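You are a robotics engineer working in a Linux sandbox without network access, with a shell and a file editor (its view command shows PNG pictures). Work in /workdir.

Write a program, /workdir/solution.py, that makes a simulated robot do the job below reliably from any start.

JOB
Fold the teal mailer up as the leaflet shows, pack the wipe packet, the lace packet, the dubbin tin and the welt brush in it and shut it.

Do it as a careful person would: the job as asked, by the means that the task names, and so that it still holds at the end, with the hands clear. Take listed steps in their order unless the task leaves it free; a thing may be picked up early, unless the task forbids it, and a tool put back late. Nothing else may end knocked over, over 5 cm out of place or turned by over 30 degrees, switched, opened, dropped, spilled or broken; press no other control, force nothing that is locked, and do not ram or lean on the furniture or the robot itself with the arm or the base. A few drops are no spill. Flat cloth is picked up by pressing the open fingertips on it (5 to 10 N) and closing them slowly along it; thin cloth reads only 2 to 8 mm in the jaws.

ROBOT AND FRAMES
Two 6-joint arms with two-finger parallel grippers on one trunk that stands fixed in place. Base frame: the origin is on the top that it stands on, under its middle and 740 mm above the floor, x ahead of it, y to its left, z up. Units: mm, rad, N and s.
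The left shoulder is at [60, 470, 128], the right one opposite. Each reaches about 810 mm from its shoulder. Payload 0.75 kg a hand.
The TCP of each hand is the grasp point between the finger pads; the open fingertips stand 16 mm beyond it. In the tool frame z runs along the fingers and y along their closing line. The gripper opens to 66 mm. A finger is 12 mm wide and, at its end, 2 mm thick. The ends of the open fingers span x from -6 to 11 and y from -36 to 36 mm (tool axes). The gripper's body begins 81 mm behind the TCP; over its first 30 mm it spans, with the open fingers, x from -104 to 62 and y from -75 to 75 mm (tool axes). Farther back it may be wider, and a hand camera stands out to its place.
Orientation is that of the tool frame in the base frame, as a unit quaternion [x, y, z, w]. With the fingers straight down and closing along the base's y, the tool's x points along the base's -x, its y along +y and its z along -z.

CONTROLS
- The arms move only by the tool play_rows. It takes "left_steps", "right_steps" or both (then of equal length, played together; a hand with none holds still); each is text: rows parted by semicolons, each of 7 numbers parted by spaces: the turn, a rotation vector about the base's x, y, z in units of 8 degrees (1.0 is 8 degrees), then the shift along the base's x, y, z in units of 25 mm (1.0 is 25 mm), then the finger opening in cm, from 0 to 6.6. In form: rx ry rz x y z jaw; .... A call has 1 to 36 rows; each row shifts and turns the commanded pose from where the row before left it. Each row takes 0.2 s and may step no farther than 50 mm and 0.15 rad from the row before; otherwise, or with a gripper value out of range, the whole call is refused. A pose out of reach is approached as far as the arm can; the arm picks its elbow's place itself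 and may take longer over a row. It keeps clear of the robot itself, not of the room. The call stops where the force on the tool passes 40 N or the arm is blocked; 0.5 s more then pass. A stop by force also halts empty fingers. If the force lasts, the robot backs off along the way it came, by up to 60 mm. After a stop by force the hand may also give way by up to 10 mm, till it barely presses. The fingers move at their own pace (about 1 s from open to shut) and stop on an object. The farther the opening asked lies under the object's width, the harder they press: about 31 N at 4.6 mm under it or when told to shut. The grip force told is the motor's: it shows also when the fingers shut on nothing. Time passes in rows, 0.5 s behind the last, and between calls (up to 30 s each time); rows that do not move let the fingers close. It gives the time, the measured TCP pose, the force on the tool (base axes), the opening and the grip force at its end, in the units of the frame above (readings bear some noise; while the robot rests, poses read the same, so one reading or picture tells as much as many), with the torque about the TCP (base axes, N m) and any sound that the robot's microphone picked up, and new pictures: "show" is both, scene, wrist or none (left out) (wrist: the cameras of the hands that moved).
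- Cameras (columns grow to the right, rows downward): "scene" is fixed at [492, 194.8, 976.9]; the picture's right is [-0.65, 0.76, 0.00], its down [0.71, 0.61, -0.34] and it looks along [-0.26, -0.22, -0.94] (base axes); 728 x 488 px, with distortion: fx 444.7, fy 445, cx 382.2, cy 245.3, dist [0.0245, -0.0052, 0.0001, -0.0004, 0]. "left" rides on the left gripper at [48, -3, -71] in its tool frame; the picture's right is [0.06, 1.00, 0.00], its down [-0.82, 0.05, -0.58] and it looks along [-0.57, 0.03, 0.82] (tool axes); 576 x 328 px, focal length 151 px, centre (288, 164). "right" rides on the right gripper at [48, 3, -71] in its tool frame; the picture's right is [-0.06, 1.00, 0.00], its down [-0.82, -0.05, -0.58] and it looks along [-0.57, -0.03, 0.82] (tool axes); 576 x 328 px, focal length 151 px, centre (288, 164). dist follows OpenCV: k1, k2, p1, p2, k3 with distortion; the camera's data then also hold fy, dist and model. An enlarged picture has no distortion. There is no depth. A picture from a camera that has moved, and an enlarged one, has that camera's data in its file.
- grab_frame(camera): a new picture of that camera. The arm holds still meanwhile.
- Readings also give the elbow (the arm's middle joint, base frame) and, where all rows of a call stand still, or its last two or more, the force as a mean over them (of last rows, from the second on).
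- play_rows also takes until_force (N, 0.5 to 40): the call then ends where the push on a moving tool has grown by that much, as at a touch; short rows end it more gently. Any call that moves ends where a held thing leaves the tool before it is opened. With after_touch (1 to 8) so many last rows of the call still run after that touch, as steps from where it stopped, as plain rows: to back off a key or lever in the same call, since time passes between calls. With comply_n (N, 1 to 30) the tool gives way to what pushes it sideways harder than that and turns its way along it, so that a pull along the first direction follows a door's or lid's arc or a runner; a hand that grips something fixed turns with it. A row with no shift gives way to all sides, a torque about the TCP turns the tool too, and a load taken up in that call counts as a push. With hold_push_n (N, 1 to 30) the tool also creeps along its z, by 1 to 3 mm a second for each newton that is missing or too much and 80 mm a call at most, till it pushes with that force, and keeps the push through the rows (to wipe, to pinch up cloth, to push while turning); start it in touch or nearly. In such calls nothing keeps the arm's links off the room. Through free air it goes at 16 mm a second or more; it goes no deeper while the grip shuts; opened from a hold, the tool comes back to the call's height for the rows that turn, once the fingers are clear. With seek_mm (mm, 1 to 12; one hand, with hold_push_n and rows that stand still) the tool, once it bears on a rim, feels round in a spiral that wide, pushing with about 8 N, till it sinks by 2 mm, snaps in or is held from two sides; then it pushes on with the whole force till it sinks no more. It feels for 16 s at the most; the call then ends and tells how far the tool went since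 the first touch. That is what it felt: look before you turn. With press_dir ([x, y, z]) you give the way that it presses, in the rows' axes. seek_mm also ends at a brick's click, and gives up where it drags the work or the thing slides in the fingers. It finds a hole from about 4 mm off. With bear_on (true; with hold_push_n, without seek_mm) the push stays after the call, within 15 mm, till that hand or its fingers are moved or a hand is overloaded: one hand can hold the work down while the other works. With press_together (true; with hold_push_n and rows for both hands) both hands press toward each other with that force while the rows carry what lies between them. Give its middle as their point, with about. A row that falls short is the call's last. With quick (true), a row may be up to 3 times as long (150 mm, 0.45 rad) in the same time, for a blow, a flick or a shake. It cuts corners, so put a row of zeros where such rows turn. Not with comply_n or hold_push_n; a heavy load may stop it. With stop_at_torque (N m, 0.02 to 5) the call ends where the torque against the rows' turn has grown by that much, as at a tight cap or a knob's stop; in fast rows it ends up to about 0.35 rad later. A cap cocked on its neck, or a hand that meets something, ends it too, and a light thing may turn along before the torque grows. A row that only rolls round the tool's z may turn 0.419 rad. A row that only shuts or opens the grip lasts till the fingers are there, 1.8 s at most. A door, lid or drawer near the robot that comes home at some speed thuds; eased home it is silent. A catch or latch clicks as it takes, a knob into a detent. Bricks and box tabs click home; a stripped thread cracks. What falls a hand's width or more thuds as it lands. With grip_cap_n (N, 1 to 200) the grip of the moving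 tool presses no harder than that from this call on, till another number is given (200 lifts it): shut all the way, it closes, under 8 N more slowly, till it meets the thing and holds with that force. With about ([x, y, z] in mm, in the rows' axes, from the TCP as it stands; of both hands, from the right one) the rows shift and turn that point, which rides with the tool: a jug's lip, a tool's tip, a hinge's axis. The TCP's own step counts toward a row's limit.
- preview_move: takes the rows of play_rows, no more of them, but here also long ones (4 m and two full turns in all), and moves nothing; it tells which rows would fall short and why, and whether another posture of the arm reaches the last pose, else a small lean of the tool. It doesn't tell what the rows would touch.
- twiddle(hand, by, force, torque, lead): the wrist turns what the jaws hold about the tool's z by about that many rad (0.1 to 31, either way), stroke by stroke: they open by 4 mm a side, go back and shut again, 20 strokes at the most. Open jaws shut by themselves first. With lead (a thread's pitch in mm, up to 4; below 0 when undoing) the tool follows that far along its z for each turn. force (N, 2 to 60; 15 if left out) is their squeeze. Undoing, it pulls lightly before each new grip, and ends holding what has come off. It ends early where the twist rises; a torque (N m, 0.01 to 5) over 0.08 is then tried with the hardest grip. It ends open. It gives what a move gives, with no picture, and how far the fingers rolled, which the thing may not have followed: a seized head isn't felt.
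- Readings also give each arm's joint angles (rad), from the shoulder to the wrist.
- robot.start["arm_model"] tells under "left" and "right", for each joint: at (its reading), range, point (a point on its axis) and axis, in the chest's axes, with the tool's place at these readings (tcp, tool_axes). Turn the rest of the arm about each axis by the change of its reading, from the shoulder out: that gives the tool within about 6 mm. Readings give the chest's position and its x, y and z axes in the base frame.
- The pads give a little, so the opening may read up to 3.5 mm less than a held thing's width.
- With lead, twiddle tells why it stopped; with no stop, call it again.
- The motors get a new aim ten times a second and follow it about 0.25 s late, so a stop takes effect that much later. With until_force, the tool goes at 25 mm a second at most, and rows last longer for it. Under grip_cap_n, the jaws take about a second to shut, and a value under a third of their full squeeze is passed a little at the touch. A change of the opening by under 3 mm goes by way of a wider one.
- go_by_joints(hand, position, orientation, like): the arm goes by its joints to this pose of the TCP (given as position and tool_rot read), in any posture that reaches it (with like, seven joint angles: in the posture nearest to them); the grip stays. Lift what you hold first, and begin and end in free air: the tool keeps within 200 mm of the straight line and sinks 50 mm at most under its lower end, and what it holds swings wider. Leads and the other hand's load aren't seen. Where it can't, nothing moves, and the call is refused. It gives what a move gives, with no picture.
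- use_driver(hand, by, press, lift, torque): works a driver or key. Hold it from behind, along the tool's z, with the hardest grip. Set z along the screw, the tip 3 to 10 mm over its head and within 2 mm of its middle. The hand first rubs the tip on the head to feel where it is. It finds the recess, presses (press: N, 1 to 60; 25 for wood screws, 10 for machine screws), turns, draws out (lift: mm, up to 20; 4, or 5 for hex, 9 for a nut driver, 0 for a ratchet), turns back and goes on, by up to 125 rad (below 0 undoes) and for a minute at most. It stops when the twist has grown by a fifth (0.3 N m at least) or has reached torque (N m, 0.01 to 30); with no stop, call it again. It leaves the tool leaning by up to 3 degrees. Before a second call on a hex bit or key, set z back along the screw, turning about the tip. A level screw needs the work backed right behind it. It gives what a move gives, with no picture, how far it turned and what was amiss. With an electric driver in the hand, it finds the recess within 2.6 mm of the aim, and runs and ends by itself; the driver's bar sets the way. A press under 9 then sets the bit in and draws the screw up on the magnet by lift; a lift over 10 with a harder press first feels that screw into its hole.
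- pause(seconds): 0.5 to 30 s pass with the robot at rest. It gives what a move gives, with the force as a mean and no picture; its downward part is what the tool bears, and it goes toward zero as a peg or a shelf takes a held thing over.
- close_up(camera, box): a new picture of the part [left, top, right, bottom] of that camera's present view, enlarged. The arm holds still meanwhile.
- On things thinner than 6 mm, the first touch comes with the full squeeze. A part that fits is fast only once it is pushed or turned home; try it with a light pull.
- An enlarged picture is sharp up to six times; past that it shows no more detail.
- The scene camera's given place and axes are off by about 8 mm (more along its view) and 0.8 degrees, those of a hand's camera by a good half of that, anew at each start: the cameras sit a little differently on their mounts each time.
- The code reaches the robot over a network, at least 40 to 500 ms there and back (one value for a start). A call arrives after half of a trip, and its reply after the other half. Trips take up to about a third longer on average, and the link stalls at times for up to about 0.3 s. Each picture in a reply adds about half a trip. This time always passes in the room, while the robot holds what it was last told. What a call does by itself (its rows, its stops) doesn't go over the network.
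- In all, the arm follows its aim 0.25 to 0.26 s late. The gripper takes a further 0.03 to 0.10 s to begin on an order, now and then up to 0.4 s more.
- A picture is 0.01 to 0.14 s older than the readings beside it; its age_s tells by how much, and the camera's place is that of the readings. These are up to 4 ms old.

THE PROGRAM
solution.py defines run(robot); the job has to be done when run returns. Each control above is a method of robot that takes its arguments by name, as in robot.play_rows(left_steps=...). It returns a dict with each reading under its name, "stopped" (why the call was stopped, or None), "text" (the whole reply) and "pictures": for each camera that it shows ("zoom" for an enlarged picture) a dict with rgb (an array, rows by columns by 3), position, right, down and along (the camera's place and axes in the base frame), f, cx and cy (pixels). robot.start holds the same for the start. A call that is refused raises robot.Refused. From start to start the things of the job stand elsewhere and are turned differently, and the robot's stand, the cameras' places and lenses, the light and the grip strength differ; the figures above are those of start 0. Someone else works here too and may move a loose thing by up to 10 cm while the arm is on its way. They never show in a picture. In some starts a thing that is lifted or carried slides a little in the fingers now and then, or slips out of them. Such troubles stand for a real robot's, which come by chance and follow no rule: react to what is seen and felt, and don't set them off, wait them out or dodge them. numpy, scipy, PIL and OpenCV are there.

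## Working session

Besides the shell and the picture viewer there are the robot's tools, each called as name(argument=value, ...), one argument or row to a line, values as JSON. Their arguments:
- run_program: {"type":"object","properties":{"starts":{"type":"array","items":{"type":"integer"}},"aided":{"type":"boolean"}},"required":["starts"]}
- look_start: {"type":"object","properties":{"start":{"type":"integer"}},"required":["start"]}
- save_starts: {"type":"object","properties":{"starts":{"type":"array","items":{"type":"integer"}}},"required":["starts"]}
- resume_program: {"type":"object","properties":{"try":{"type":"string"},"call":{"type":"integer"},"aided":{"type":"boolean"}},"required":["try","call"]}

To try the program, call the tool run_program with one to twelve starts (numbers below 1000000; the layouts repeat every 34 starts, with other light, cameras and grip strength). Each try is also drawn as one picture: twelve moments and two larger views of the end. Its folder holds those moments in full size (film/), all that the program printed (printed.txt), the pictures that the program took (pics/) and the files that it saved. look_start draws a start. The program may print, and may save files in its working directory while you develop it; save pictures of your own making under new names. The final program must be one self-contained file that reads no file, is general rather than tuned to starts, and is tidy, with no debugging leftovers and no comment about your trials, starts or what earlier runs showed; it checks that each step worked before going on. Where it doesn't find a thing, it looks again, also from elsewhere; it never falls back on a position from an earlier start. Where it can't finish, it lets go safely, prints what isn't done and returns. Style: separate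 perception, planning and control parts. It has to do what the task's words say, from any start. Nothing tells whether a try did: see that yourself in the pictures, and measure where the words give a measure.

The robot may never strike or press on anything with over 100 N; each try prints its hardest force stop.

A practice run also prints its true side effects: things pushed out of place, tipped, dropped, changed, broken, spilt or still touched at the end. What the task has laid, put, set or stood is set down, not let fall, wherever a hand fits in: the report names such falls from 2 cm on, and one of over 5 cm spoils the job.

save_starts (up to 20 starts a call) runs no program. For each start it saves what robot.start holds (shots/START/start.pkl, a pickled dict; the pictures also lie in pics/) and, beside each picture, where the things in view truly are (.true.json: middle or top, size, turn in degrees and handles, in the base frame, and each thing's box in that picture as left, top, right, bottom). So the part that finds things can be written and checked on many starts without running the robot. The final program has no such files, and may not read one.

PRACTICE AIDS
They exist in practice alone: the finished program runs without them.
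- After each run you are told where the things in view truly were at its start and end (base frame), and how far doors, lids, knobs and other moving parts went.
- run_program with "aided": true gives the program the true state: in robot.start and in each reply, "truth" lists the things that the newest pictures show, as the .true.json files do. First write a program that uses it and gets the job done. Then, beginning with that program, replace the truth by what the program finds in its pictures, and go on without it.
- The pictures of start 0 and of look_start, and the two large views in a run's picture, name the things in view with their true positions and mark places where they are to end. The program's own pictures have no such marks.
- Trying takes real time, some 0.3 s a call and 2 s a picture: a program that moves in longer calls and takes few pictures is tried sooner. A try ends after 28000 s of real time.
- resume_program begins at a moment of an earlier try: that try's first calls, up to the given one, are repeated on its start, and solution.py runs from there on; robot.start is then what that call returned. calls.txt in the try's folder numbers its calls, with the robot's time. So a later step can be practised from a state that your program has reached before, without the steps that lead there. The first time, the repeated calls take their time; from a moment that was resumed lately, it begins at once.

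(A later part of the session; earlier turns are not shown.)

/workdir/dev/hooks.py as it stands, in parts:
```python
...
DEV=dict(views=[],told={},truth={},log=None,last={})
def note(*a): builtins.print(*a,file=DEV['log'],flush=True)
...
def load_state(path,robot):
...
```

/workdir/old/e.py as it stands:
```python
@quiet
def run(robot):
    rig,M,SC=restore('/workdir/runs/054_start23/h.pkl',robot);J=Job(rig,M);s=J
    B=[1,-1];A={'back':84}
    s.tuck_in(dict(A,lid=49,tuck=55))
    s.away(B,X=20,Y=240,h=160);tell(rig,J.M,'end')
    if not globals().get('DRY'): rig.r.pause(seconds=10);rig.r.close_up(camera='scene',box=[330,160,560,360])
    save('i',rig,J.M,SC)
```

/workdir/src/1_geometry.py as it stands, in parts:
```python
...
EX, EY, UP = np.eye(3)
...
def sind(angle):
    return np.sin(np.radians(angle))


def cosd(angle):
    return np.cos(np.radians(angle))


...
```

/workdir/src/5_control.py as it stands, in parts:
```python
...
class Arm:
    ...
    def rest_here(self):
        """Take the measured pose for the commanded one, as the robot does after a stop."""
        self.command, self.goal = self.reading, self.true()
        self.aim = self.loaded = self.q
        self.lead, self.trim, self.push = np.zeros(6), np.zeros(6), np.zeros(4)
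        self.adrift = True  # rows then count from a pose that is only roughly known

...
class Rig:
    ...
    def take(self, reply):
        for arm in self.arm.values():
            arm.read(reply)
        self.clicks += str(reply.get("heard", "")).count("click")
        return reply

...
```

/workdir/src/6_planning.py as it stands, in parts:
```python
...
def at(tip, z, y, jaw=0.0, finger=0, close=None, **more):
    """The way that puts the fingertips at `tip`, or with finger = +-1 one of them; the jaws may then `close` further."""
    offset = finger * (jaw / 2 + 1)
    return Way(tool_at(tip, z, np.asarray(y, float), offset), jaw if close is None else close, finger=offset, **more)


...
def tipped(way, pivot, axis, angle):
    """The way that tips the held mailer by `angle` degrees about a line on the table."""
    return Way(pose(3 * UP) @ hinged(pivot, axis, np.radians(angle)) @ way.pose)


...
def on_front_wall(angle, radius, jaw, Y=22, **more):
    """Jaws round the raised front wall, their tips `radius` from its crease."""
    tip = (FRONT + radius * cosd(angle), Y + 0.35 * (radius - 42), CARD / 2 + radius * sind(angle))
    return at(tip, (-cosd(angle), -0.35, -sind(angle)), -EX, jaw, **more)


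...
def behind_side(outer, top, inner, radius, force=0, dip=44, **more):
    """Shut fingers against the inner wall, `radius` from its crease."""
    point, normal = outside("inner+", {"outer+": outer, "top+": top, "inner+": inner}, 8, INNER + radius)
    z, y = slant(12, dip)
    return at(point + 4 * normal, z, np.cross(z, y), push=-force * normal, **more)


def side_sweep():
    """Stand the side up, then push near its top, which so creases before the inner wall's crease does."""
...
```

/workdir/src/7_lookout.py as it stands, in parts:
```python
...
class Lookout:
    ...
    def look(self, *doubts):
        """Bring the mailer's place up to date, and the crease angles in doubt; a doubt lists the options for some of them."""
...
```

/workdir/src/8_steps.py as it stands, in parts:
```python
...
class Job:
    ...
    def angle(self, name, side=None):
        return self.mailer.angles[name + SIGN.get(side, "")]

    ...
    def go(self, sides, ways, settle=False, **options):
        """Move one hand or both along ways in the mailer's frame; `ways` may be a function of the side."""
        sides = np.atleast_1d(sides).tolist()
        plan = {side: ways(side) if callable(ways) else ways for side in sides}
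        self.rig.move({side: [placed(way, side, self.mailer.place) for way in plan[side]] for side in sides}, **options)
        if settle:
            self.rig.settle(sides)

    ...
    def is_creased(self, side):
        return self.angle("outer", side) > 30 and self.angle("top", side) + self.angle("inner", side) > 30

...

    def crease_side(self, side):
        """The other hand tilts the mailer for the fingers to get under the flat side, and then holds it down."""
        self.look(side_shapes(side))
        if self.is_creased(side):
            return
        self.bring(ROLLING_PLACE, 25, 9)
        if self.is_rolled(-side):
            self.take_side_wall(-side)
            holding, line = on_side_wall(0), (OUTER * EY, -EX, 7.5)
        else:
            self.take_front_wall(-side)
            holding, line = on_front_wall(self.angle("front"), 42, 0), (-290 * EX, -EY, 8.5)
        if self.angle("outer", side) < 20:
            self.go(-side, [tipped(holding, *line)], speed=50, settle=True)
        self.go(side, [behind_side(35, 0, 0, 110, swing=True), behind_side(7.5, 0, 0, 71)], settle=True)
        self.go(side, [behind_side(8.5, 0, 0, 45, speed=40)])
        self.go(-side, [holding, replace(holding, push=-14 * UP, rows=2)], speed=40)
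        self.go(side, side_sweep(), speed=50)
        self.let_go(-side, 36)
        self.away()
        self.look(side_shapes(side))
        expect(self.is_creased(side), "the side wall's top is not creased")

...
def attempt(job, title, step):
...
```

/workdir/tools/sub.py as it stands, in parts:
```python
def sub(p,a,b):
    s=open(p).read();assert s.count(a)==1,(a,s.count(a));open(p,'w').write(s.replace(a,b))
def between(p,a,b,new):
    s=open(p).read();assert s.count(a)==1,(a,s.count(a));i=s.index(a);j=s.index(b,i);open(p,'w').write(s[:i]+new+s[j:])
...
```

```bash
cd /workdir; cat dev/hooks.py; cat dev/e.py; cat mk; tools/sl 079 300 13 | cut -c1-170 | head -60
```

```text
# ---- dev hooks (never in the final file)
import pickle,os,time,sys,builtins,traceback,json
np.set_printoptions(precision=1,suppress=True,linewidth=200)
DEV=dict(views=[],told={},truth={},log=None,last={})
def note(*a): builtins.print(*a,file=DEV['log'],flush=True)
def vs(v,d=0): return '('+' '.join('%.*f'%(d,x) for x in v)+')'
def short(n): return n.replace('front ','f').replace('back ','b')
def true_angles(things):
    A={}
    for t in things:
        if 'now' in t and t['name'].startswith('teal mailer '):
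            n=t['name'][12:];sd='+' if 'right' in n else '-' if 'left' in n else ''
            n=n.replace('right ','').replace('left ','').replace(' wall','').replace('wall ','').replace('lid w','w').replace(' flap','')
            A[n+sd]=t['now']
    return A
def true_place():
    m=DEV['truth'].get('teal mailer')
    return None if m is None else planar(*m['centre'][:2],np.radians((m['yaw']-90+90)%180-90))
def place_error(P):
    T=true_place()
    return '' if T is None else 'err'+vs([*(P[:2,3]-T[:2,3]),np.degrees(yaw_of(P)-yaw_of(T))],1)
class Spy:
    def __init__(s,robot): s._r=robot;s.start=robot.start;s.Refused=robot.Refused;s._took(robot.start)
    def _took(s,r):
        if 'time_s' in r: DEV['last']=r
        for t in r.get('truth',[]): DEV['truth'][t['name']]=t
        DEV['fresh']=r.get('truth',[])
        if r.get('stopped'): note('  STOP',r['stopped'][:70])
        if r.get('heard'): note('  HEARD',r['heard'])
        return r
    def __getattr__(s,n):
        f=getattr(s._r,n)
        return (lambda *a,**k:s._took(f(*a,**k))) if callable(f) else f
def calls(): return DEV['robot']._r._n-1+DEV.get('base',0)
def tell(rig,place,msg,sides=SIDES):
    r=DEV['last'];s=f"{msg} #{calls()} t{r['time_s']:.0f}";Mi=inverse(place)
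    for k in sides:
        a=rig.arm[k];s+=f" {a.name[0]}{vs(put(Mi,a.tip()))} e{vs(Mi[:3,:3]@-a.lag())} F{vs(Mi[:3,:3]@r[a.name+'_ft_force'])} w{a.width:.0f}"
    m=DEV['truth'].get('teal mailer')
    if m:
        key=(*m['centre'],m['yaw'],m['tilt'])
        if key!=DEV.get('mkey'): s+=f" | {vs(m['centre'])} {m['yaw']-90:.0f} {m['tilt'] or ''}"
        DEV['mkey']=key
    ch={n:v for n,v in true_angles(DEV['truth'].values()).items() if abs(v-DEV['told'].get(n,0))>1.5};DEV['told'].update(ch)
    note(s,*[f"{short(n)}={v:.0f}" for n,v in sorted(ch.items())])
_view=Rig.view
def _spied_view(self,side=None,points=None):
    v=_view(self,side,points);v.index=len(DEV['views'])
    DEV['views'].append(dict(side=side,pose=v.pose,call=calls(),by=sys._getframe(1).f_code.co_name,truth=dict(DEV['truth']),fresh=[t['name'] for t in DEV['fresh']],
        tool={k:(a.true(),a.width) for k,a in self.arm.items()}))
    return v
Rig.view=_spied_view
def dev(main):
    def run(robot):
        DEV['log']=open('log.txt','w');DEV['robot']=spy=Spy(robot);globals()['print']=note;t0=time.time()
        try: main(spy)
        except Exception: note("\n".join(l[:170] for l in traceback.format_exc().splitlines()[-9:] if "^^" not in l and "~~" not in l))
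        note('END t=%.0f real=%.0f cpu=%.0f'%(DEV['last']['time_s'],time.time()-t0,time.process_time()))
        pickle.dump({k:DEV.get(k) for k in ('views','looks')},open('views.pkl','wb'));DEV['log'].close()
    return run
def start_number(): return int(os.getcwd().split('start')[-1])
_go=Job.go
def _spied_go(self,sides,ways,**k):
    DEV['job']=self
    try: _go(self,sides,ways,**k)
    finally:
        f=sys._getframe(1)
        if f.f_code.co_name not in ('away','let_go'):
            tell(self.rig,self.mailer.place,f' {f.f_code.co_name[:12]}:{f.f_lineno}',np.atleast_1d(sides).tolist())
Job.go=_spied_go
_follow=Rig.follow
def _spied_follow(self,side,ways,**k):
    for w in ways: _follow(self,side,[w],**k);tell(self,DEV['job'].mailer.place,'  follow'+vs(self.arm[side].push[:3]),[side])
Rig.follow=_spied_follow
_look=Lookout.look
def _spied_look(self,*doubts):
    m=self.mailer;rec=dict(place=m.place,angles=dict(m.angles),doubts=doubts,first=len(DEV['views']));DEV.setdefault('looks',[]).append(rec);t0=time.process_time()
    try: _look(self,*doubts)
    finally:
        rec['last']=len(DEV['views']);T=true_angles(DEV['truth'].values());names=[n for d in doubts for n in d[0]]
        note(f" LOOK{len(DEV['looks'])-1} #{calls()}",vs([*m.place[:2,3],np.degrees(yaw_of(m.place))]),place_error(m.place),'agree %.2f'%DEV.get('agree',0),
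             *[f"{short(n)}={m.angles[n]:.0f}/{T.get(n,-999):.0f}" for n in PANELS if n in names or abs(m.angles[n]-T.get(n,0))>5],'cpu%.0f'%(time.process_time()-t0))
Lookout.look=_spied_look
_agree=Mailer.agreement
def _spied_agree(self,*a): DEV['agree']=_agree(self,*a);return DEV['agree']
Mailer.agreement=_spied_agree
_spot=spot
def spot(face,view,*a,**k):
    sc,P=_spot(face,view,*a,**k);job=DEV.get('job')
    for thing in job.loose if job else []:
        if face in thing.faces and sc>(0.25 if k and len(a)==0 and sys._getframe(1).f_code.co_name=='inspect' else 0):
            t=DEV['truth'].get(thing.name)
            note(f' SPOT v{view.index}',thing.name,'f%d'%thing.faces.index(face),'%.2f'%sc,vs(P[:3,3]),'true '+vs(t['centre'])+f" dyaw {(np.degrees(yaw_of(P))-t['yaw']+90)%180-90:.0f} tilt {t['tilt']}" if t else '')
    return sc,P
def save_state(job,i):
    lens={n:{k:v for k,v in vars(l).items() if k not in ('image','teal')} for n,l in job.rig.lens.items()}
    pickle.dump(dict(step=i,call=calls(),arms={k:vars(a) for k,a in job.rig.arm.items()},lens=lens,corr=job.rig.scene_correction,mailer=vars(job.mailer),
        loose={t.name:t.place for t in job.loose},packed={t.name:t.place for t in job.packed},truth=DEV['truth']),open(f'state{i}.pkl','wb'))
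def load_state(path,robot):
    S=pickle.load(open(path,'rb'));job=Job.__new__(Job);rig=job.rig=Rig.__new__(Rig);rig.robot=robot;rig.clicks=0;rig.scene_correction=S['corr'];rig.arm={};rig.lens={}
    for k,d in S['arms'].items(): rig.arm[k]=Arm.__new__(Arm);vars(rig.arm[k]).update(d)
    for k,d in S['lens'].items(): rig.lens[k]=View.__new__(View);vars(rig.lens[k]).update(d)
    job.lookout=Lookout(rig);job.mailer,job.look=job.lookout.mailer,job.lookout.look;vars(job.mailer).update(S['mailer'])
    if 'things' in S: S['packed']={n:inverse(job.mailer.place)@p for n,p in S['things'].items() if n not in S['loose']};S['loose']={n:S['things'][n] for n in S['loose']}
    job.loose,job.packed=([t.moved(S[k][t.name]) for t in things_to_pack() if t.name in S[k]] for k in ('loose','packed'));job.lookout.loose,job.lookout.packed=job.loose,job.packed
    for n,l in rig.lens.items():
        if not hasattr(l,'table'): l.table=np.array([0.26,-0.25,4.8])
    DEV['base']=S['call'];DEV['truth']={**S['truth'],**DEV['truth']}
    return job,S['step']
def whole(robot,state=None,until=99,tries=None):
    job,first=load_state(state,robot) if state else (Job(robot),0);DEV['job']=job
    if tries: globals()['TRIES']=tries
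    steps=list(job.steps());steps[12:12]=[('',None)]*len(job.packed)
    for i,(title,step) in enumerate(steps):
        if first<=i<until:
            save_state(job,i);note(f"STEP {i} {title} #{calls()} t{DEV['last']['time_s']:.0f}")
            if not attempt(job,title,step): note('GAVE UP at',i,title);return job
    save_state(job,min(until,i+1));note('DONE #%d'%calls(),*[f"{short(n)}={v:.0f}" for n,v in sorted(true_angles(DEV['truth'].values()).items())]);return job
def fine(job,msg,side):
    A=true_angles(DEV['truth'].values());a=job.rig.arm[side];r=DEV['last'];g=SIGN[side]
    note(msg,'t%.0f'%r['time_s'],vs([A[n+g] for n in ('outer','top','inner')],1),'w%.1f g%.0f'%(a.width,r[a.name+'_grasp_force']),'z%.1f'%a.tip()[2],'F'+vs(r[a.name+'_ft_force']))
DROPS={300:(135,60,100,30),301:(110,125,70,95),302:(60,100,130,115),303:(95,40,115,135),304:(80,115,40,70),305:(120,85,88,105),306:(20,145,55,10),307:(100,75,150,55)}
_pack=Job.pack;dropped=set()
def test_pack(self,thing):
    Ys=DROPS.get(start_number())
    if Ys and thing.name not in dropped:
        Y=Ys[len(dropped)];dropped.add(thing.name)
        self.look();self.bring(SHUTTING_PLACE,12,4)
        space,frame=self.pick_up(thing);side=space.arm.side
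        far,near,there=(self.mailer.place@planar(0,y*side,0) for y in (250,160,Y))
        self.rig.move({side:space.carrying(frame,far)+[over(near,80),over(there,80)]})
        self.rig.move({side:[Way(jaw=66)]},hold=4)
        self.rig.move({side:[over(there,110)]})
        self.rig.view(side,put(there,[[-120,-120,0],[120,120,0],[120,-120,0],[-120,120,0]]));self.rig.view(None,self.mailer.bounds())
        t=DEV['truth'][thing.name];note('TESTDROP',thing.name,Y*side,'->',vs(put(inverse(self.mailer.place),t['centre'])),'tilt',t['tilt'],'yaw',t['yaw'],'view',len(DEV['views'])-2)
        raise Trouble('test drop')
    _pack(self,thing)
Job.pack=test_pack
_attempt=attempt
def attempt(job,title,step):
    ok=_attempt(job,title,step)
    if not ok and title.startswith('pack'): note('SKIPPED',title);return True
    return ok
@dev
def run(robot): whole(robot)
#!/bin/sh
cd /workdir && python3 build.py dev/hooks.py dev/e.py && python3 -m py_compile solution.py && rm -rf __pycache__
STEP 13 pack the lace packet #522 t786
 LOOK37 #525 (172 -2 0) err(-1.9 -2.7 -0.7) agree 0.86
 SPOT v154 lace packet f0 0.68 (198 355 0) true (198 358 9) dyaw 0 tilt 0
TESTDROP lace packet 60 -> (3 61 12) tilt 0 yaw -179.0 view 155
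pack the lace packet: test drop
 release:1662 #545 l(1 60 115) e(1 -0 1) F(1 -1 -1) w66 | (174 1 2) 1 
 release:1662 #548 r(60 -329 200) e(3 -0 -0) F(0 -0 -1) w66
 LOOK38 #553 (172 -2 0) err(-1.5 -2.7 -0.8) agree 0.86
 SPOT v160 lace packet f0 0.00 (-72 307 0) true (175 59 12) dyaw 5 tilt 0
 SPOT v161 lace packet f0 0.00 (463 445 0) true (175 59 12) dyaw 88 tilt 0
 SPOT v162 lace packet f0 0.00 (462 -417 0) true (175 59 12) dyaw -4 tilt 0
 SPOT v163 lace packet f0 0.00 (278 -293 0) true (175 59 12) dyaw 86 tilt 0
 SPOT v164 lace packet f0 0.00 (465 245 0) true (175 59 12) dyaw 88 tilt 0
 SPOT v165 lace packet f0 0.00 (405 -564 0) true (175 59 12) dyaw 0 tilt 0
 SPOT v166 lace packet f0 0.00 (98 -285 0) true (175 59 12) dyaw 15 tilt 0
 SPOT v167 lace packet f0 0.00 (459 200 0) true (175 59 12) dyaw 89 tilt 0
 SPOT v168 lace packet f0 0.00 (118 -281 0) true (175 59 12) dyaw -83 tilt 0
 SPOT v169 lace packet f0 0.00 (-74 309 0) true (175 59 12) dyaw 11 tilt 0
 SPOT v170 lace packet f0 0.00 (469 311 0) true (175 59 12) dyaw 89 tilt 0
 SPOT v171 lace packet f0 0.00 (457 -420 0) true (175 59 12) dyaw 5 tilt 0
 SPOT v172 lace packet f0 0.00 (-72 307 0) true (175 59 12) dyaw 2 tilt 0
 SPOT v173 lace packet f0 0.00 (463 578 0) true (175 59 12) dyaw 59 tilt 0
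 SPOT v174 lace packet f0 0.00 (458 -494 0) true (175 59 12) dyaw 84 tilt 0
 SPOT v177 lace packet f0 0.60 (174 48 3) true (175 59 12) dyaw -2 tilt 0
 SPOT v177 lace packet f0 0.58 (169 45 20) true (175 59 12) dyaw -1 tilt 0
 SPOT v177 lace packet f1 0.56 (174 50 3) true (175 59 12) dyaw 1 tilt 0
 SPOT v177 lace packet f1 0.47 (171 50 20) true (175 59 12) dyaw 7 tilt 0
 SPOT v177 lace packet f2 0.44 (171 43 3) true (175 59 12) dyaw -1 tilt 0
 SPOT v177 lace packet f2 0.39 (162 42 20) true (175 59 12) dyaw -1 tilt 0
 SPOT v180 lace packet f0 0.34 (156 40 3) true (175 59 12) dyaw -51 tilt 0
 SPOT v180 lace packet f0 0.31 (169 35 20) true (175 59 12) dyaw -13 tilt 0
 SPOT v180 lace packet f1 0.35 (157 37 3) true (175 59 12) dyaw -87 tilt 0
 SPOT v180 lace packet f1 0.33 (157 31 20) true (175 59 12) dyaw 89 tilt 0
 SPOT v181 lace packet f0 0.70 (173 48 3) true (175 59 12) dyaw -2 tilt 0
 SPOT v181 lace packet f0 0.66 (169 48 20) true (175 59 12) dyaw -1 tilt 0
 SPOT v181 lace packet f1 0.62 (173 53 3) true (175 59 12) dyaw 1 tilt 0
 SPOT v181 lace packet f1 0.53 (170 52 20) true (175 59 12) dyaw 7 tilt 0
 SPOT v181 lace packet f2 0.45 (173 47 3) true (175 59 12) dyaw -1 tilt 0
 SPOT v181 lace packet f2 0.41 (173 47 20) true (175 59 12) dyaw -1 tilt 0
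 rake:1987 #592 r(1 -103 37) e(1 -2 -1) F(-1 -1 1) w0
 rake:1993 #602 r(-0 -171 99) e(-0 -1 -1) F(1 1 -1) w0 | (174 0 2) 0 
 LOOK39 #607 (172 -3 0) err(-1.6 -2.8 0.2) agree 0.86
 SPOT v185 lace packet f0 0.69 (171 30 3) true (172 40 12) dyaw -1 tilt 0
 SPOT v185 lace packet f0 0.62 (165 38 20) true (172 40 12) dyaw 0 tilt 0
 SPOT v185 lace packet f1 0.63 (171 35 3) true (172 40 12) dyaw 2 tilt 0
 SPOT v185 lace packet f1 0.53 (167 33 20) true (172 40 12) dyaw 8 tilt 0
 SPOT v185 lace packet f2 0.44 (168 27 3) true (172 40 12) dyaw 0 tilt 0
 SPOT v185 lace packet f2 0.40 (164 27 20) true (172 40 12) dyaw 0 tilt 0
 SPOT v186 lace packet f0 0.82 (166 26 3) true (168 28 12) dyaw 0 tilt 0
```

```bash
cd /workdir; cat src/7_lookout.py; sed -n 285,400p src/6_planning.py
```

```text
# ======================================================================================
# Looking: the cameras at work
# ======================================================================================

BLANK_BOUNDS = np.array([[x, y, 0] for x in (-290, 130) for y in (-230, 230)])
GOOD_AGREEMENT, LEAST_AGREEMENT = 0.55, 0.28
GOOD_LIKENESS, LEAST_LIKENESS, FAINT_LIKENESS = 0.5, 0.3, 0.18


class Lookout:
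    """Keeps track of the mailer and the things."""

    def __init__(self, rig):
        self.rig = rig
        self.mailer = Mailer()
        self.loose, self.packed = things_to_pack(), []  # the packed things' places are in the mailer's frame

    def find_blank(self):
        self.mailer.place = planar(260, 25, 0)
        view = self.rig.view()
        expect(self.mailer.search(view, 156, 45) > 0.4, "the blank is not in sight")
        self.mailer.refine([view], 8, {})

    def calibrate(self):
        """Learn the errors of both arms and of all cameras, and the blank's true place, from views of the blank."""
        rig, place, ahead = self.rig, self.mailer.place, 90
        sightings = []
        for ways in calibration_ways(place):
            ways = {side: [way] for side, way in ways.items() if rig.arm[side].posture(way.pose) is not None}
            if ways:
                rig.move(ways, speed=200)
            for side in ways:
                seen, fit = fit_camera(rig.view(side), place, ahead, [14] * 3 + [0.08] * 3, 30)
                if fit.inliers > 60:
                    spread = fit.covariance + np.diag([0.3] * 3 + [0.002] * 3) ** 2
                    sightings.append((side, rig.arm[side].q, inverse(place) @ seen, np.linalg.inv(np.linalg.cholesky(spread))))

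        def split(x):
            left, right, shift = np.split(x, [len(ERROR_SIGMA), 2 * len(ERROR_SIGMA)])
            return {LEFT: left, RIGHT: right}, place @ planar(*shift)

        def residuals(x):
            errors, blank = split(x)
            gaps = [(weight, inverse(blank @ seen) @ rig.arm[side].camera(q, errors[side]) @ pose([0, 0, ahead]))
                    for side, q, seen, weight in sightings]
            return np.concatenate([weight @ np.r_[gap[:3, 3], rotvec(gap[:3, :3])] for weight, gap in gaps])

        fewest = min(sum(sighting[0] == side for sighting in sightings) for side in SIDES)
        expect(fewest >= 5, "the hands' cameras saw too little of the blank")
        sigma = np.r_[ERROR_SIGMA, ERROR_SIGMA, 15, 15, 0.02]
        x = np.zeros(len(sigma))
        for scale in (30, 5, 2.5):
            x, misfit, _ = robust_step(residuals, x, sigma, scale)
        expect(np.mean(np.abs(misfit) > 3) <= 0.1, "the views of the blank disagree")
        errors, self.mailer.place = split(x)
        for side, arm in rig.arm.items():
            arm.errors = errors[side]
            arm.goal = arm.true(arm.aim)

    def calibrate_scene(self):
        rig, place = self.rig, self.mailer.place
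        rig.move(outlook(230, 330), speed=200)
        rig.scene_correction = np.eye(4)
        view = rig.view(points=put(place, BLANK_BOUNDS * 1.1))
        told, apparent = view.pose, Mailer(place)
        apparent.search(view, 36, 0)
        apparent.refine([view], 8, {})
        view.pose = place @ inverse(apparent.place) @ told
        seen, fit = fit_camera(view, place, 0, [10, 10, 18] + [0.015] * 3, 8)
        expect(fit.inliers >= 80, "the scene camera saw too little of the blank")
        rig.scene_correction = seen @ inverse(told)

    def examine(self, mailer, doubts):
        """Fit a mailer's place and crease angles to enlarged pictures; returns how well these then bear it out."""
        views = [self.rig.view(side, mailer.bounds()) for side in (None, *SIDES)]
        names = [name for doubt in doubts for name in doubt[0]]
        mailer.refine(views, 18, {}, ~carried_by(names))
        for doubt in doubts:
            mailer.choose(views, doubt)
        yielding = [name for name, angle in mailer.angles.items() if abs(angle) > 20 and not name.startswith(("top", "inner"))]
        mailer.refine(views, 5, dict.fromkeys(yielding, 2) | dict.fromkeys(names, 5))
        return mailer.agreement(views)

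    def look(self, *doubts):
        """Bring the mailer's place up to date, and the crease angles in doubt; a doubt lists the options for some of them."""
        mailer = self.mailer
        strayed = Mailer(mailer.place, mailer.angles)
        agreement = self.examine(mailer, doubts)
        if agreement < GOOD_AGREEMENT:
            strayed.search(self.rig.view(), 132, 40)
            if not is_near(strayed.place, mailer.place, 8, 3):
                there = self.examine(strayed, doubts)
                if there > agreement + 0.1:
                    agreement, mailer.place, mailer.angles = there, strayed.place, strayed.angles
        expect(agreement > LEAST_AGREEMENT, "the mailer does not look as expected")

    def search_table(self, things):
        """Look for those of the things whose place is unknown, from more and more places until each is clearly seen.

        Returns how well they were seen.
        """
        scores = {thing: LEAST_LIKENESS for thing in things if thing.place is None}
        for x, y in ((230, 330), (280, 130), (170, 230), (330, 330), (280, 450)):
            sought = [thing for thing, score in scores.items() if score < GOOD_LIKENESS]
            if sought:
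                self.rig.move(outlook(x, y), speed=200)
                for view, thing in product([self.rig.view(side) for side in (None, *SIDES)], sought):
                    score, place = spot(thing.face, view, (-110, -620), (540, 620), self.mailer.place)
                    if score > scores[thing]:
                        scores[thing], thing.place = score, place
        return scores

    def find_things(self, things):
        self.search_table(things)
        for thing in things:
            expect(thing.place is not None, f"the {thing.name} is not in sight")

    def close_look(self, side, near, within):
        """A function that spots a face in a hand camera's picture, up to `within` mm from the place `near`."""
        middle = near[:3, 3]
        view = self.rig.view(side, middle + np.array([[x, y, 10] for x in (-1, 1) for y in (-1, 1)]) * [within + 50, within + 50, 1])
        return partial(spot, view=view, low=middle[:2] - within, high=middle[:2] + within, box=self.mailer.place)

    def sight(self, thing, side, near, within):
        """The thing's place as a hand's camera sees it; None if it is not near the place given."""
        score, place = self.close_look(side, near, within)(thing.face, ground=near[2, 3])
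        return place if score > LEAST_LIKENESS else None

    def inspect(self, thing, side, near, least):
        """From straight above a place in the box or beside it, look for a thing that may lie there any way up.

        The thing takes the face and place that match best if their score passes `least`; the higher of the two is returned.
        """
        box = self.mailer.place
        X, Y, _ = put(inverse(box), near[:3, 3])
        self.rig.move({side: [over(box @ planar(max(X, -10), Y, 0), OVER_BOX, 66, swing=True)]})
        find = self.close_look(side, near, 70)
        grounds = [0] if near[2, 3] < CARD else {CARD} | {round(other.top) for other in self.packed}
        others = [other.outline() for other in self.loose if other is not thing and other.place is not None]
        for face, ground in product(thing.faces, grounds):
            score, place = find(face, ground=ground)
            if ground:  # against the teal card it is not clear on which side a stripe lies
                place = place @ planar(0, -face.stripe / 2, 0)
            rests = not ground or abs(ground - ground_under(inverse(box) @ place, self.packed)) < 2
            if score * face.trust > least and rests and all(gap([place[:3, 3]], outline) > 0 for outline in others):
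                least, thing.face, thing.place = score * face.trust, face, place
        return least

    def find_lost(self, thing):
        """A thing that is not clearly seen on the table may have fallen into the box, or close beside it."""
        box, thing.face, thing.place = self.mailer.place, thing.faces[0], None
        score = self.search_table([thing])[thing]
        if score < GOOD_LIKENESS:
            score = FAINT_LIKENESS if thing.place is None else score
            for side in SIDES:
                for Y, ground in ((230, 0), (130, 0), (35, CARD)):
                    score = self.inspect(thing, side, box @ pose([0, side * Y, ground]), score)
                self.rig.move({side: [vantage(box, side)]}, speed=200)
        expect(thing.place is not None, f"the {thing.name} is not in sight")
    return min(gap(rim, area) for area in areas)


def packing_place(thing, packed):
    """The place for a thing, in the mailer's frame, on the lower of the stacks that the packed things make."""

    def top(stack):
        outline = thing.moved(stack).outline(3)
        below = [other for other in packed if min(room_around(other, [outline]), gap([other.place[:3, 3]], outline)) < 0]
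        return max([other.top for other in below] + [CARD])

    stack = min(STACKS, key=top)
    return pose(top(stack) * UP) @ stack


def ground_under(place, packed):
    """The height at which a thing would rest with its middle over this place in the box."""
    return max([other.top for other in packed if gap([place[:3, 3]], other.outline()) < 0] + [CARD])


def neighbours(thing, packed):
    """The outlines of the packed things that stand beside a thing in the box, not under it."""
    return [other.outline() for other in packed if other.top > thing.place[2, 3] + 5]


def grip_in_box(thing, packed):
    """The frame in which to take a thing that lies in the box, or None if the fingers have no room; in the mailer's frame."""
    frame = min(thing.frames(), key=lambda frame: abs(yaw_of(frame)))
    tips, at_rim = (put(frame, [[x, y * (thing.size[1] / 2 + out), 0] for x in (-8, 12) for y in (-1, 1)]) for out in (8, 32))
    clear = (np.abs(at_rim[:, :2]) < INSIDE + 2).all() and all(gap(tips, outline) > 0 for outline in neighbours(thing, packed))
    return frame if clear and abs(yaw_of(frame)) < 0.8 and thing.size[2] < ON_EDGE else None


def raking_step(thing, packed):
    """How to slide a fallen thing for it to lie flat with room for the fingers, or None; in the mailer's frame."""
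    middle, across, on_edge = thing.place[:3, 3], thing.place[:3, 1], thing.size[2] > ON_EDGE
    outward = np.sign(middle[1]) * EY
    if not thing.inside:
        if room_around(thing, [PANELS["floor"].outline]) < 36:
            return 55 * outward
        return 45 * across * np.sign(across @ outward) if on_edge else None
    if on_edge:
        return -45 * outward
    step = (np.clip(middle, *(stack[:3, 3] for stack in STACKS)) - middle) * [1, 1, 0]
    in_flaps_way = (np.abs(thing.outline()[:, :2]) > INSIDE - [6, 11]).any()
    room = min([room_around(thing, [outline]) for outline in neighbours(thing, packed)] + [100])
    length = min(np.linalg.norm(step), max(room, 0) + (8 if in_flaps_way else -8))
    return length * unit(step) if length > 5 and (in_flaps_way or grip_in_box(thing, packed) is None) else None


def over(place, height, jaw=None, **more):
    return Way(pose(height * UP) @ place @ GRIP, jaw, **more)


def drawing(thing, frame, step, jaw, behind):
    """Fingertips onto a thing's top, `behind` mm short of its middle, and the way on that slides it by `step`."""
    start, end = (pose((thing.size[2] - 3) * UP + shift) @ frame for shift in (-behind * unit(step), step))
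    press = -7 * UP
    return ([over(start, 8, jaw)],
            [over(start, 0, speed=25), over(start, 0, push=press, rows=3), over(end, 0, push=press, speed=50), over(end, 0, rows=4), over(end, 30)])


@dataclass
class Space:
    """Where one hand can go with a thing. A frame is that of the thing as the hand holds it, or would."""

    arm: Arm
    others: list  # the outlines of what else lies on the table
    obstacle: tuple

    def polar(self, frame):
        """A frame's distance and bearing from the arm's foot, and how far it is turned from that bearing."""
        x, y = frame[:2, 3] - shoulder(self.arm.side)[:2]
        bearing = np.arctan2(y, x)
        return np.array([np.hypot(x, y), bearing, yaw_of(planar(0, 0, -bearing) @ frame)])

    def framed(self, distance, bearing, turned):
        return planar(*shoulder(self.arm.side)[:2], bearing) @ planar(distance, 0, turned)

    def clearance(self, frame):
        """How far the hand keeps from the arm's foot, from the obstacle, and from what may stand beside or behind the arms."""
        distance, _, turned = self.polar(frame)
        x, y = put(frame, HAND_OUTLINE)[:, :2].T
        from_foot = distance - np.interp(abs(turned), [0, 0.5, 1, np.pi], [126, 153, 177, 265])
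        from_obstacle = np.maximum(x - self.obstacle[0], abs(y) - self.obstacle[1]).min()
        return min(from_foot, from_obstacle, 585 - abs(y).max(), x.min() + 110)

    def reaches(self, frame, margin=0):
        postures = (self.arm.posture(over(frame, height).pose) for height in (0, HOVER_HEIGHT))
        return self.clearance(frame) > margin and all(q is not None and q[4] > 0.3 for q in postures)

    def room(self, thing):
        return min([room_around(thing, [outline]) for outline in self.others] + [100])

    def grips(self, thing):
        """The frames in which the hand could take a thing where it lies, the best first."""

        def merit(frame):
            fingers = put(frame, [[x, y, 0] for x in (-8, 12) for y in (-42, 42)])
            room = min([gap(fingers, outline) for outline in self.others] + [12])
            return 0.3 * room + 0.05 * min(self.clearance(frame), 25) - abs(self.polar(frame)[2] - 0.5 * self.arm.side)

        return sorted(filter(self.reaches, thing.frames()), key=merit, reverse=True)

    def draw(self, thing):
        """For a thing that cannot be taken where it lies: the frame in which to press on it, and the step to slide it by."""

        def merit(step):
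            moved = thing.moved(pose(step) @ thing.place)
            beyond_edge = max(0, moved.outline()[:, 0].max() - max(335, thing.outline()[:, 0].max()))
            return min(max(map(self.clearance, moved.frames())), 20) + 0.5 * min(self.room(moved), 25) - 3 * beyond_edge

        steps = [length * turn(UP, heading) @ EX for length in (45, 70) for heading in np.radians(np.arange(0, 360, 20))]
        frames = thing.frames(any_way=True)
        for step in sorted(steps, key=merit, reverse=True):
            frame = max(frames, key=lambda frame: min(self.clearance(frame), self.clearance(pose(step) @ frame)))
```

```bash
cd /workdir; tools/sl 079 300 13 | cut -c1-170 | tail -n +61 | head; grep -n "call\|^" runs/079_start301/calls.txt | sed -n '270,273p;285p' | cut -c1-200
```

```text
270:270 416.6 s play_rows
271:271 417.6 s play_rows
272:272 418.6 s play_rows
273:273 420.5 s play_rows
285:285 439.1 s play_rows
```

```bash
cd /workdir; tools/sl 079 300 14 | cut -c1-170 | head -8; cat runs/079_start300/printed.txt | tail; ls runs/079_start300/pics | tail -5; grep -n "lace" runs/079_start300/log.txt | tail -3
```

```text
STEP 14 pack the dubbin tin #628 t928
 LOOK40 #631 (172 -3 0) err(-1.8 -2.7 0.2) agree 0.86
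 SPOT v190 dubbin tin f0 0.72 (120 -280 0) true (122 -279 9) dyaw -21 tilt 0
TESTDROP dubbin tin -100 -> (-10 -207 9) tilt 180 yaw 23.0 view 191
pack the dubbin tin: test drop
 release:1662 #651 l(29 251 188) e(0 -2 -2) F(1 0 -1) w66
 release:1662 #654 r(-1 -98 116) e(-1 2 2) F(1 0 -1) w66
 LOOK41 #659 (172 -3 0) err(-1.5 -2.7 0.2) agree 0.85
944_zoom.png
945_zoom.json
945_zoom.png
946_zoom.json
946_zoom.png
232: SPOT v185 lace packet f2 0.44 (168 27 3) true (172 40 12) dyaw 0 tilt 0
233: SPOT v185 lace packet f2 0.40 (164 27 20) true (172 40 12) dyaw 0 tilt 0
234: SPOT v186 lace packet f0 0.82 (166 26 3) true (168 28 12) dyaw 0 tilt 0
```

```bash
cd /workdir
cat > tools/ed1.py <<'EOF'
from sub import *
sub(P,'''return at(tip, (-cosd(angle), -0.35, -sind(angle)), -EX, jaw, **more)''','''return at(tip, (-cosd(angle), -0.35, -sind(angle)), (-sind(angle), 0, cosd(angle)), jaw, **more)''')
sub(S,'''self.angle("inner", side) > 30''','''self.angle("inner", side) > 35''')
between(S,'''            holding, line = on_front_wall(self.angle("front"), 42, 0), (-290''','''        self.go(side, side_sweep(), speed=50)''','''            holding, line = on_front_wall(max(self.angle("front"), 87), 42, 0), (-290 * EX, -EY, 8.5)
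        holding_down = [holding, replace(holding, push=-14 * UP, rows=2)]
        if self.angle("outer", side) < 20:
            self.go(-side, [tipped(holding, *line)], speed=50, settle=True)
            self.get_under_side(side)
            self.go(-side, holding_down, speed=40)
        else:
            self.go(-side, holding_down, speed=40)
            self.look()
            self.get_under_side(side)
''')
sub(S,'''    def crease_side(self, side):''','''    def get_under_side(self, side):
        self.go(side, [behind_side(35, 0, 0, 110, swing=True), behind_side(7.5, 0, 0, 71)], settle=True)
        self.go(side, [behind_side(8.5, 0, 0, 45, speed=40)])

    def crease_side(self, side):''')
EOF
cd tools; cat sub.py; python3 ed1.py; cd ..; sed -n '/def get_under_side/,/def raise_back_wall/p' src/8_steps.py
```

```text
def sub(p,a,b):
    s=open(p).read();assert s.count(a)==1,(a,s.count(a));open(p,'w').write(s.replace(a,b))
def between(p,a,b,new):
    s=open(p).read();assert s.count(a)==1,(a,s.count(a));i=s.index(a);j=s.index(b,i);open(p,'w').write(s[:i]+new+s[j:])
G,M,V,T,C,P,K,S=['/workdir/src/'+n+'.py' for n in '1_geometry 2_model 3_perception 4_things 5_control 6_planning 7_lookout 8_steps'.split()]
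H='/workdir/dev/hooks.py'
    def get_under_side(self, side):
        self.go(side, [behind_side(35, 0, 0, 110, swing=True), behind_side(7.5, 0, 0, 71)], settle=True)
        self.go(side, [behind_side(8.5, 0, 0, 45, speed=40)])

    def crease_side(self, side):
        """The other hand tilts the mailer for the fingers to get under the flat side, and then holds it down."""
        self.look(side_shapes(side))
        if self.is_creased(side):
            return
        self.bring(ROLLING_PLACE, 25, 9)
        if self.is_rolled(-side):
            self.take_side_wall(-side)
            holding, line = on_side_wall(0), (OUTER * EY, -EX, 7.5)
        else:
            self.take_front_wall(-side)
            holding, line = on_front_wall(max(self.angle("front"), 87), 42, 0), (-290 * EX, -EY, 8.5)
        holding_down = [holding, replace(holding, push=-14 * UP, rows=2)]
        if self.angle("outer", side) < 20:
            self.go(-side, [tipped(holding, *line)], speed=50, settle=True)
            self.get_under_side(side)
            self.go(-side, holding_down, speed=40)
        else:
            self.go(-side, holding_down, speed=40)
            self.look()
            self.get_under_side(side)
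        self.go(side, side_sweep(), speed=50)
        self.let_go(-side, 36)
        self.away()
        self.look(side_shapes(side))
        expect(self.is_creased(side), "the side wall's top is not creased")

    def raise_back_wall(self):
```

```bash
cd /workdir; cp dev/e.py dev/drops.py; cat > dev/e.py <<'EOF'
@dev
def run(robot):
    job,first=load_state('/workdir/runs/079_start301/state8.pkl',robot);DEV['job']=job
    job.rig.take(robot.start)
    for a in job.rig.arm.values(): a.rest_here()
    if robot.start['time_s']>430: job.mailer.angles['front']=78
    note('front',job.angle('front'))
    steps=list(job.steps())
    for i in (8,9):
        note('STEP',i,steps[i][0])
        if not attempt(job,*steps[i]): break
EOF
./mk; sed -n '296,304p' runs/079_start301/calls.txt
```

```text
296 463.5 s play_rows
297 464.7 s play_rows
298 466.6 s play_rows
299 468.2 s play_rows
300 469.4 s play_rows
301 469.6 s close_up
302 470.0 s close_up
303 470.4 s close_up
304 474.5 s play_rows
```

resume_program(
  try="079_start301",
  call=300,
  aided=true,
)

```text
start 301: the program ran to its end; ended at 622 s after 107 calls; force stops 0; side effects: none; picture: runs/080_start301/film.png
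truly, at the start (base frame, mm): teal mailer middle [244.0, -17.0, 2.0], turned 98.0 degrees; wipe packet middle [169.0, 271.0, 9.0], turned 157.0 degrees; teal mailer inside top [240.0, -17.0, 3.0], turned 98.0 degrees; lace packet middle [348.0, 339.0, 9.0], turned 77.0 degrees; dubbin tin middle [361.0, -384.0, 9.0], turned 70.0 degrees; welt brush middle [239.0, -318.0, 10.0], turned -63.0 degrees; teal mailer right front ear middle [315.0, 115.0, 2.0], turned to -0.0 degrees (shut 90.0, open 0.0); teal mailer right outer wall middle [227.0, 111.0, 2.0], turned to -0.0 degrees (shut 90.0, open 0.0); teal mailer front wall middle [333.0, -4.0, 2.0], turned to 0.0 degrees (shut 90.0, open 0.0); teal mailer right wall top middle [222.0, 145.0, 2.0], turned to 0.0 degrees (shut 90.0, open 0.0); teal mailer right inner wall middle [218.0, 178.0, 2.0], turned to 0.0 degrees (shut 90.0, open 0.0); teal mailer left wall top middle [267.0, -178.0, 2.0], turned to 0.0 degrees (shut 90.0, open 0.0); teal mailer left outer wall middle [262.0, -144.0, 2.0], turned to -0.0 degrees (shut 90.0, open 0.0); teal mailer left front ear middle [348.0, -125.0, 2.0], turned to -0.0 degrees (shut 90.0, open 0.0); teal mailer left inner wall middle [271.0, -211.0, 2.0], turned to 0.0 degrees (shut 90.0, open 0.0); teal mailer right back ear middle [141.0, 91.0, 2.0], turned to 0.0 degrees (shut 90.0, open 0.0)
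truly, at the end (base frame, mm): teal mailer middle [337.0, -2.0, 2.0], turned 91.0 degrees; wipe packet middle [182.0, 319.0, 9.0], turned 180.0 degrees; teal mailer inside top [333.0, -2.0, 3.0], turned 91.0 degrees; lace packet middle [348.0, 339.0, 9.0], turned 77.0 degrees; dubbin tin middle [361.0, -384.0, 9.0], turned 70.0 degrees; welt brush middle [253.0, -382.0, 10.0], turned 0.0 degrees; teal mailer left lid wing middle [267.0, -113.0, 120.0], turned to 1.1 degrees (shut 90.0, open 0.0); teal mailer right lid wing middle [262.0, 106.0, 120.0], turned to 0.7 degrees (shut 90.0, open 0.0); teal mailer left inner wall middle [342.0, -198.0, 2.0], turned to 0.2 degrees (shut 90.0, open 0.0); teal mailer right wall top middle [334.0, 93.0, 63.0], turned to 79.9 degrees (shut 90.0, open 0.0); teal mailer left wall top middle [341.0, -165.0, 2.0], turned to 0.4 degrees (shut 90.0, open 0.0); teal mailer right front ear middle [369.0, 94.0, 33.0], turned to 89.5 degrees (shut 90.0, open 0.0); teal mailer right outer wall middle [334.0, 97.0, 32.0], turned to 89.6 degrees (shut 90.0, open 0.0); teal mailer left front ear middle [374.0, -96.0, 33.0], turned to 90.0 degrees (shut 90.0, open 0.0); teal mailer right inner wall middle [334.0, 90.0, 34.0], turned to 99.3 degrees (shut 90.0, open 0.0); teal mailer left back ear middle [303.0, -100.0, 34.0], turned to 84.7 degrees (shut 90.0, open 0.0)
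truly, parts that move: teal mailer right front ear turns from 90 (shut) to 0 (open) degrees: -0 at the start, -76.5 to 134.3 on the way, 89.5 at the end; teal mailer right outer wall turns from 90 (shut) to 0 (open) degrees: -0 at the start, -0 to 89.9 on the way, 89.6 at the end; teal mailer front wall turns from 90 (shut) to 0 (open) degrees: 0 at the start, 0 to 160.9 on the way, 83.8 at the end; teal mailer right wall top turns from 90 (shut) to 0 (open) degrees: 0 at the start, 0 to 92.6 on the way, 79.9 at the end; teal mailer right inner wall turns from 90 (shut) to 0 (open) degrees: 0 at the start, 0 to 109.2 on the way, 99.3 at the end; teal mailer left wall top turns from 90 (shut) to 0 (open) degrees: 0 at the start, 0 to 0.5 on the way, 0.4 at the end; teal mailer left outer wall turns from 90 (shut) to 0 (open) degrees: -0 at the start, -0 to 2.2 on the way, 0.2 at the end; teal mailer left front ear turns from 90 (shut) to 0 (open) degrees: -0 at the start, -76.5 to 140.7 on the way, 90 at the end
```

```bash
cd /workdir; cut -c1-170 runs/080_start301/log.txt | sed 's/ t[0-9]* / /' | head -60
```

```text
front 78
STEP 8 crease the left side
 LOOK0 #267 (212 -13 8) err(3.0 1.5 0.6) agree 0.79 front=77/82 outer+=51/50 top+=22/22 inner+=-1/1 cpu1
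 grasp:1639 #273 r(69 -21 42) e(1 1 0) F(2 4 -1) w40 | (209 -14 2) 7  bear+=89 bear-=89 front=77 fear+=90 fear-=90 outer+=50 top+=22
 grasp:1640 #274 r(68 -21 42) e(-0 1 -0) F(5 4 -0) w2
 crease_side:1827 #275 r(62 -22 44) e(1 -0 0) F(3 5 18) w2 | (210 -14 2) 7  front=87
 LOOK1 #278 (212 -13 7) err(2.4 1.3 0.3) agree 0.59 front=81/87 cpu0
 get_under_si:1806 #284 l(8 237 13) e(-0 1 -1) F(1 -1 1) w0
 get_under_si:1807 #285 l(9 211 12) e(1 0 -1) F(-1 2 2) w0
 crease_side:1830 #287 l(9 156 137) e(1 0 -1) F(2 -3 -0) w0 top+=48
 LOOK2 #294 (212 -13 8) err(2.8 0.8 0.5) agree 0.94 outer+=51/50 top+=46/48 inner+=3/2 cpu0
STEP 9 raise the back wall and roll the left side in
 LOOK3 #297 (212 -13 8) err(2.8 0.9 0.5) agree 0.94 back=0/-0 outer+=51/50 top+=45/48 inner+=3/2 cpu1
 grasp:1639 #302 r(62 -23 41) e(-0 -1 -2) F(3 3 -1) w40 | (209 -14 2) 7  front=85
 grasp:1640 #303 r(63 -23 42) e(0 -1 -2) F(3 4 -1) w2
 LOOK4 #314 (334 -0 -2) err(2.2 1.6 0.2) agree 0.78 cpu0
 raise_back_w:1838 #315 l(-16 42 4) e(-2 -0 -1) F(0 -1 22) w40 | (332 -2 2) -2  outer+=42
 LOOK5 #318 (334 -0 -2) err(2.4 1.8 0.3) agree 0.56 back=-0/0 outer+=53/42 cpu0
 grasp:1639 #323 r(-91 -93 42) e(0 0 1) F(0 -2 -0) w30
 grasp:1640 #324 r(-90 -93 43) e(1 -0 1) F(-1 -5 3) w2 bear-=92
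 raise_back_w:1842 #325 r(-30 -95 50) e(6 -2 2) F(-3 -3 12) w2 | (337 0 2) 0  back=60 bear-=87
 raise_back_w:1843 #326 l(12 88 126) e(1 1 -4) F(1 -0 -3) w40
 raise_back_w:1845 #328 r(-19 -95 44) e(7 -3 3) F(-3 -2 11) w2 back=73
 LOOK6 #332 (340 2 1) err(3.1 2.0 0.8) agree 0.51 back=74/74 outer+=52/42 cpu1
 LOOK7 #340 (340 2 1) err(3.3 1.9 0.8) agree 0.48 back=90/90 outer+=52/42 cpu2
 LOOK8 #345 (340 2 1) err(3.0 1.7 0.0) agree 0.48 back=89/89 outer+=52/42 cpu1
 LOOK9 #350 (340 2 1) err(2.6 2.5 0.2) agree 0.49 back=88/88 outer+=52/42 cpu1
 roll_side:1881 #355 l(-1 181 52) e(-1 -0 -0) F(4 -1 -2) w66 | (337 -1 2) 1  back=88 bear-=84
 roll_side:1882 #356 l(-0 87 26) e(-0 -4 5) F(4 -6 1) w21 | (337 -3 2) 1  inner+=71 outer+=89 top+=92
 squeeze_side:1863 #357 l(-3 89 26) e(-3 -6 6) F(-2 0 2) w22 | (336 -1 2) 2 
 squeeze_side:1864 #358 l(1 92 25) e(1 -3 5) F(0 0 6) w9 | (338 -4 2) 1  inner+=109 top+=71
 seat_tabs:1871 #359 l(1 92 25) e(1 -3 5) F(4 -5 31) w9
  HEARD click, click
 seat_tabs:1875 #362 l(-1 93 25) e(-1 -2 5) F(-1 1 -3) w9 | (337 -3 2) 2  inner+=100 top+=80
 roll_side:1887 #363 l(-1 92 26) e(-1 -3 6) F(-2 1 -0) w26
 roll_side:1888 #364 l(-1 93 88) e(-1 -2 -2) F(0 -1 -2) w26
 LOOK10 #371 (338 0 2) err(1.5 2.3 1.1) agree 0.92 back=84/88 outer+=86/90 top+=81/80 inner+=99/99 cpu0
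END t=621 real=213 cpu=10
```

```bash
cd /workdir; grep -hE "LOOK.*outer[+-]=[0-9]+/(89|90)" runs/07*/log.txt | grep -oE "outer[+-]=[0-9]+/(89|90)" | sed -E 's/.*=([0-9]+).*/\1/' | sort -n | uniq -c; cat build.py; cat src/1_geometry.py | head -60
```

```text
      1 84
      1 85
      4 86
      4 87
      9 88
     10 89
     46 90
     31 91
"""build.py [extra files]: src/*.py (+ extra dev files) -> solution.py"""
import sys,glob
def source(extra=()): return '\n\n'.join(open(f).read().strip('\n')+'\n' for f in sorted(glob.glob('/workdir/src/*.py'))+list(extra))
if __name__=='__main__': open('/workdir/solution.py','w').write(source(sys.argv[1:]))
"""Fold a roll-end mailer from its flat blank, pack four things in it and shut it.

Parts: geometry, the mailer's model, perception, arm control, planning, and the job's steps.
Lengths are in mm, forces in N, crease angles in degrees, joint angles in rad.
"""
import re
from copy import copy
from dataclasses import dataclass, replace
from functools import partial
from itertools import product

import cv2
import numpy as np
from scipy.spatial.transform import Rotation

# ======================================================================================
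# Geometry
# ======================================================================================

LEFT, RIGHT = 1, -1
SIDES = (LEFT, RIGHT)
HAND = {LEFT: "left", RIGHT: "right"}
EX, EY, UP = np.eye(3)


class Trouble(Exception):
    """A step did not go as planned; it may be tried again."""


def expect(condition, complaint):
    if not condition:
        raise Trouble(complaint)


def side_of(vector):
    return LEFT if vector[1] > 0 else RIGHT


def sind(angle):
    return np.sin(np.radians(angle))


def cosd(angle):
    return np.cos(np.radians(angle))


def unit(v):
    v = np.asarray(v, float)
    return v / np.maximum(np.linalg.norm(v, axis=-1, keepdims=True), 1e-9)


def turn(axis, angle):
    """The rotation by `angle` rad about a unit axis."""
    x, y, z = axis
    cross = np.array([[0, -z, y], [z, 0, -x], [-y, x, 0]])
    return np.eye(3) + np.sin(angle) * cross + (1 - np.cos(angle)) * cross @ cross


def rotvec(R):
    return Rotation.from_matrix(R).as_rotvec()
```

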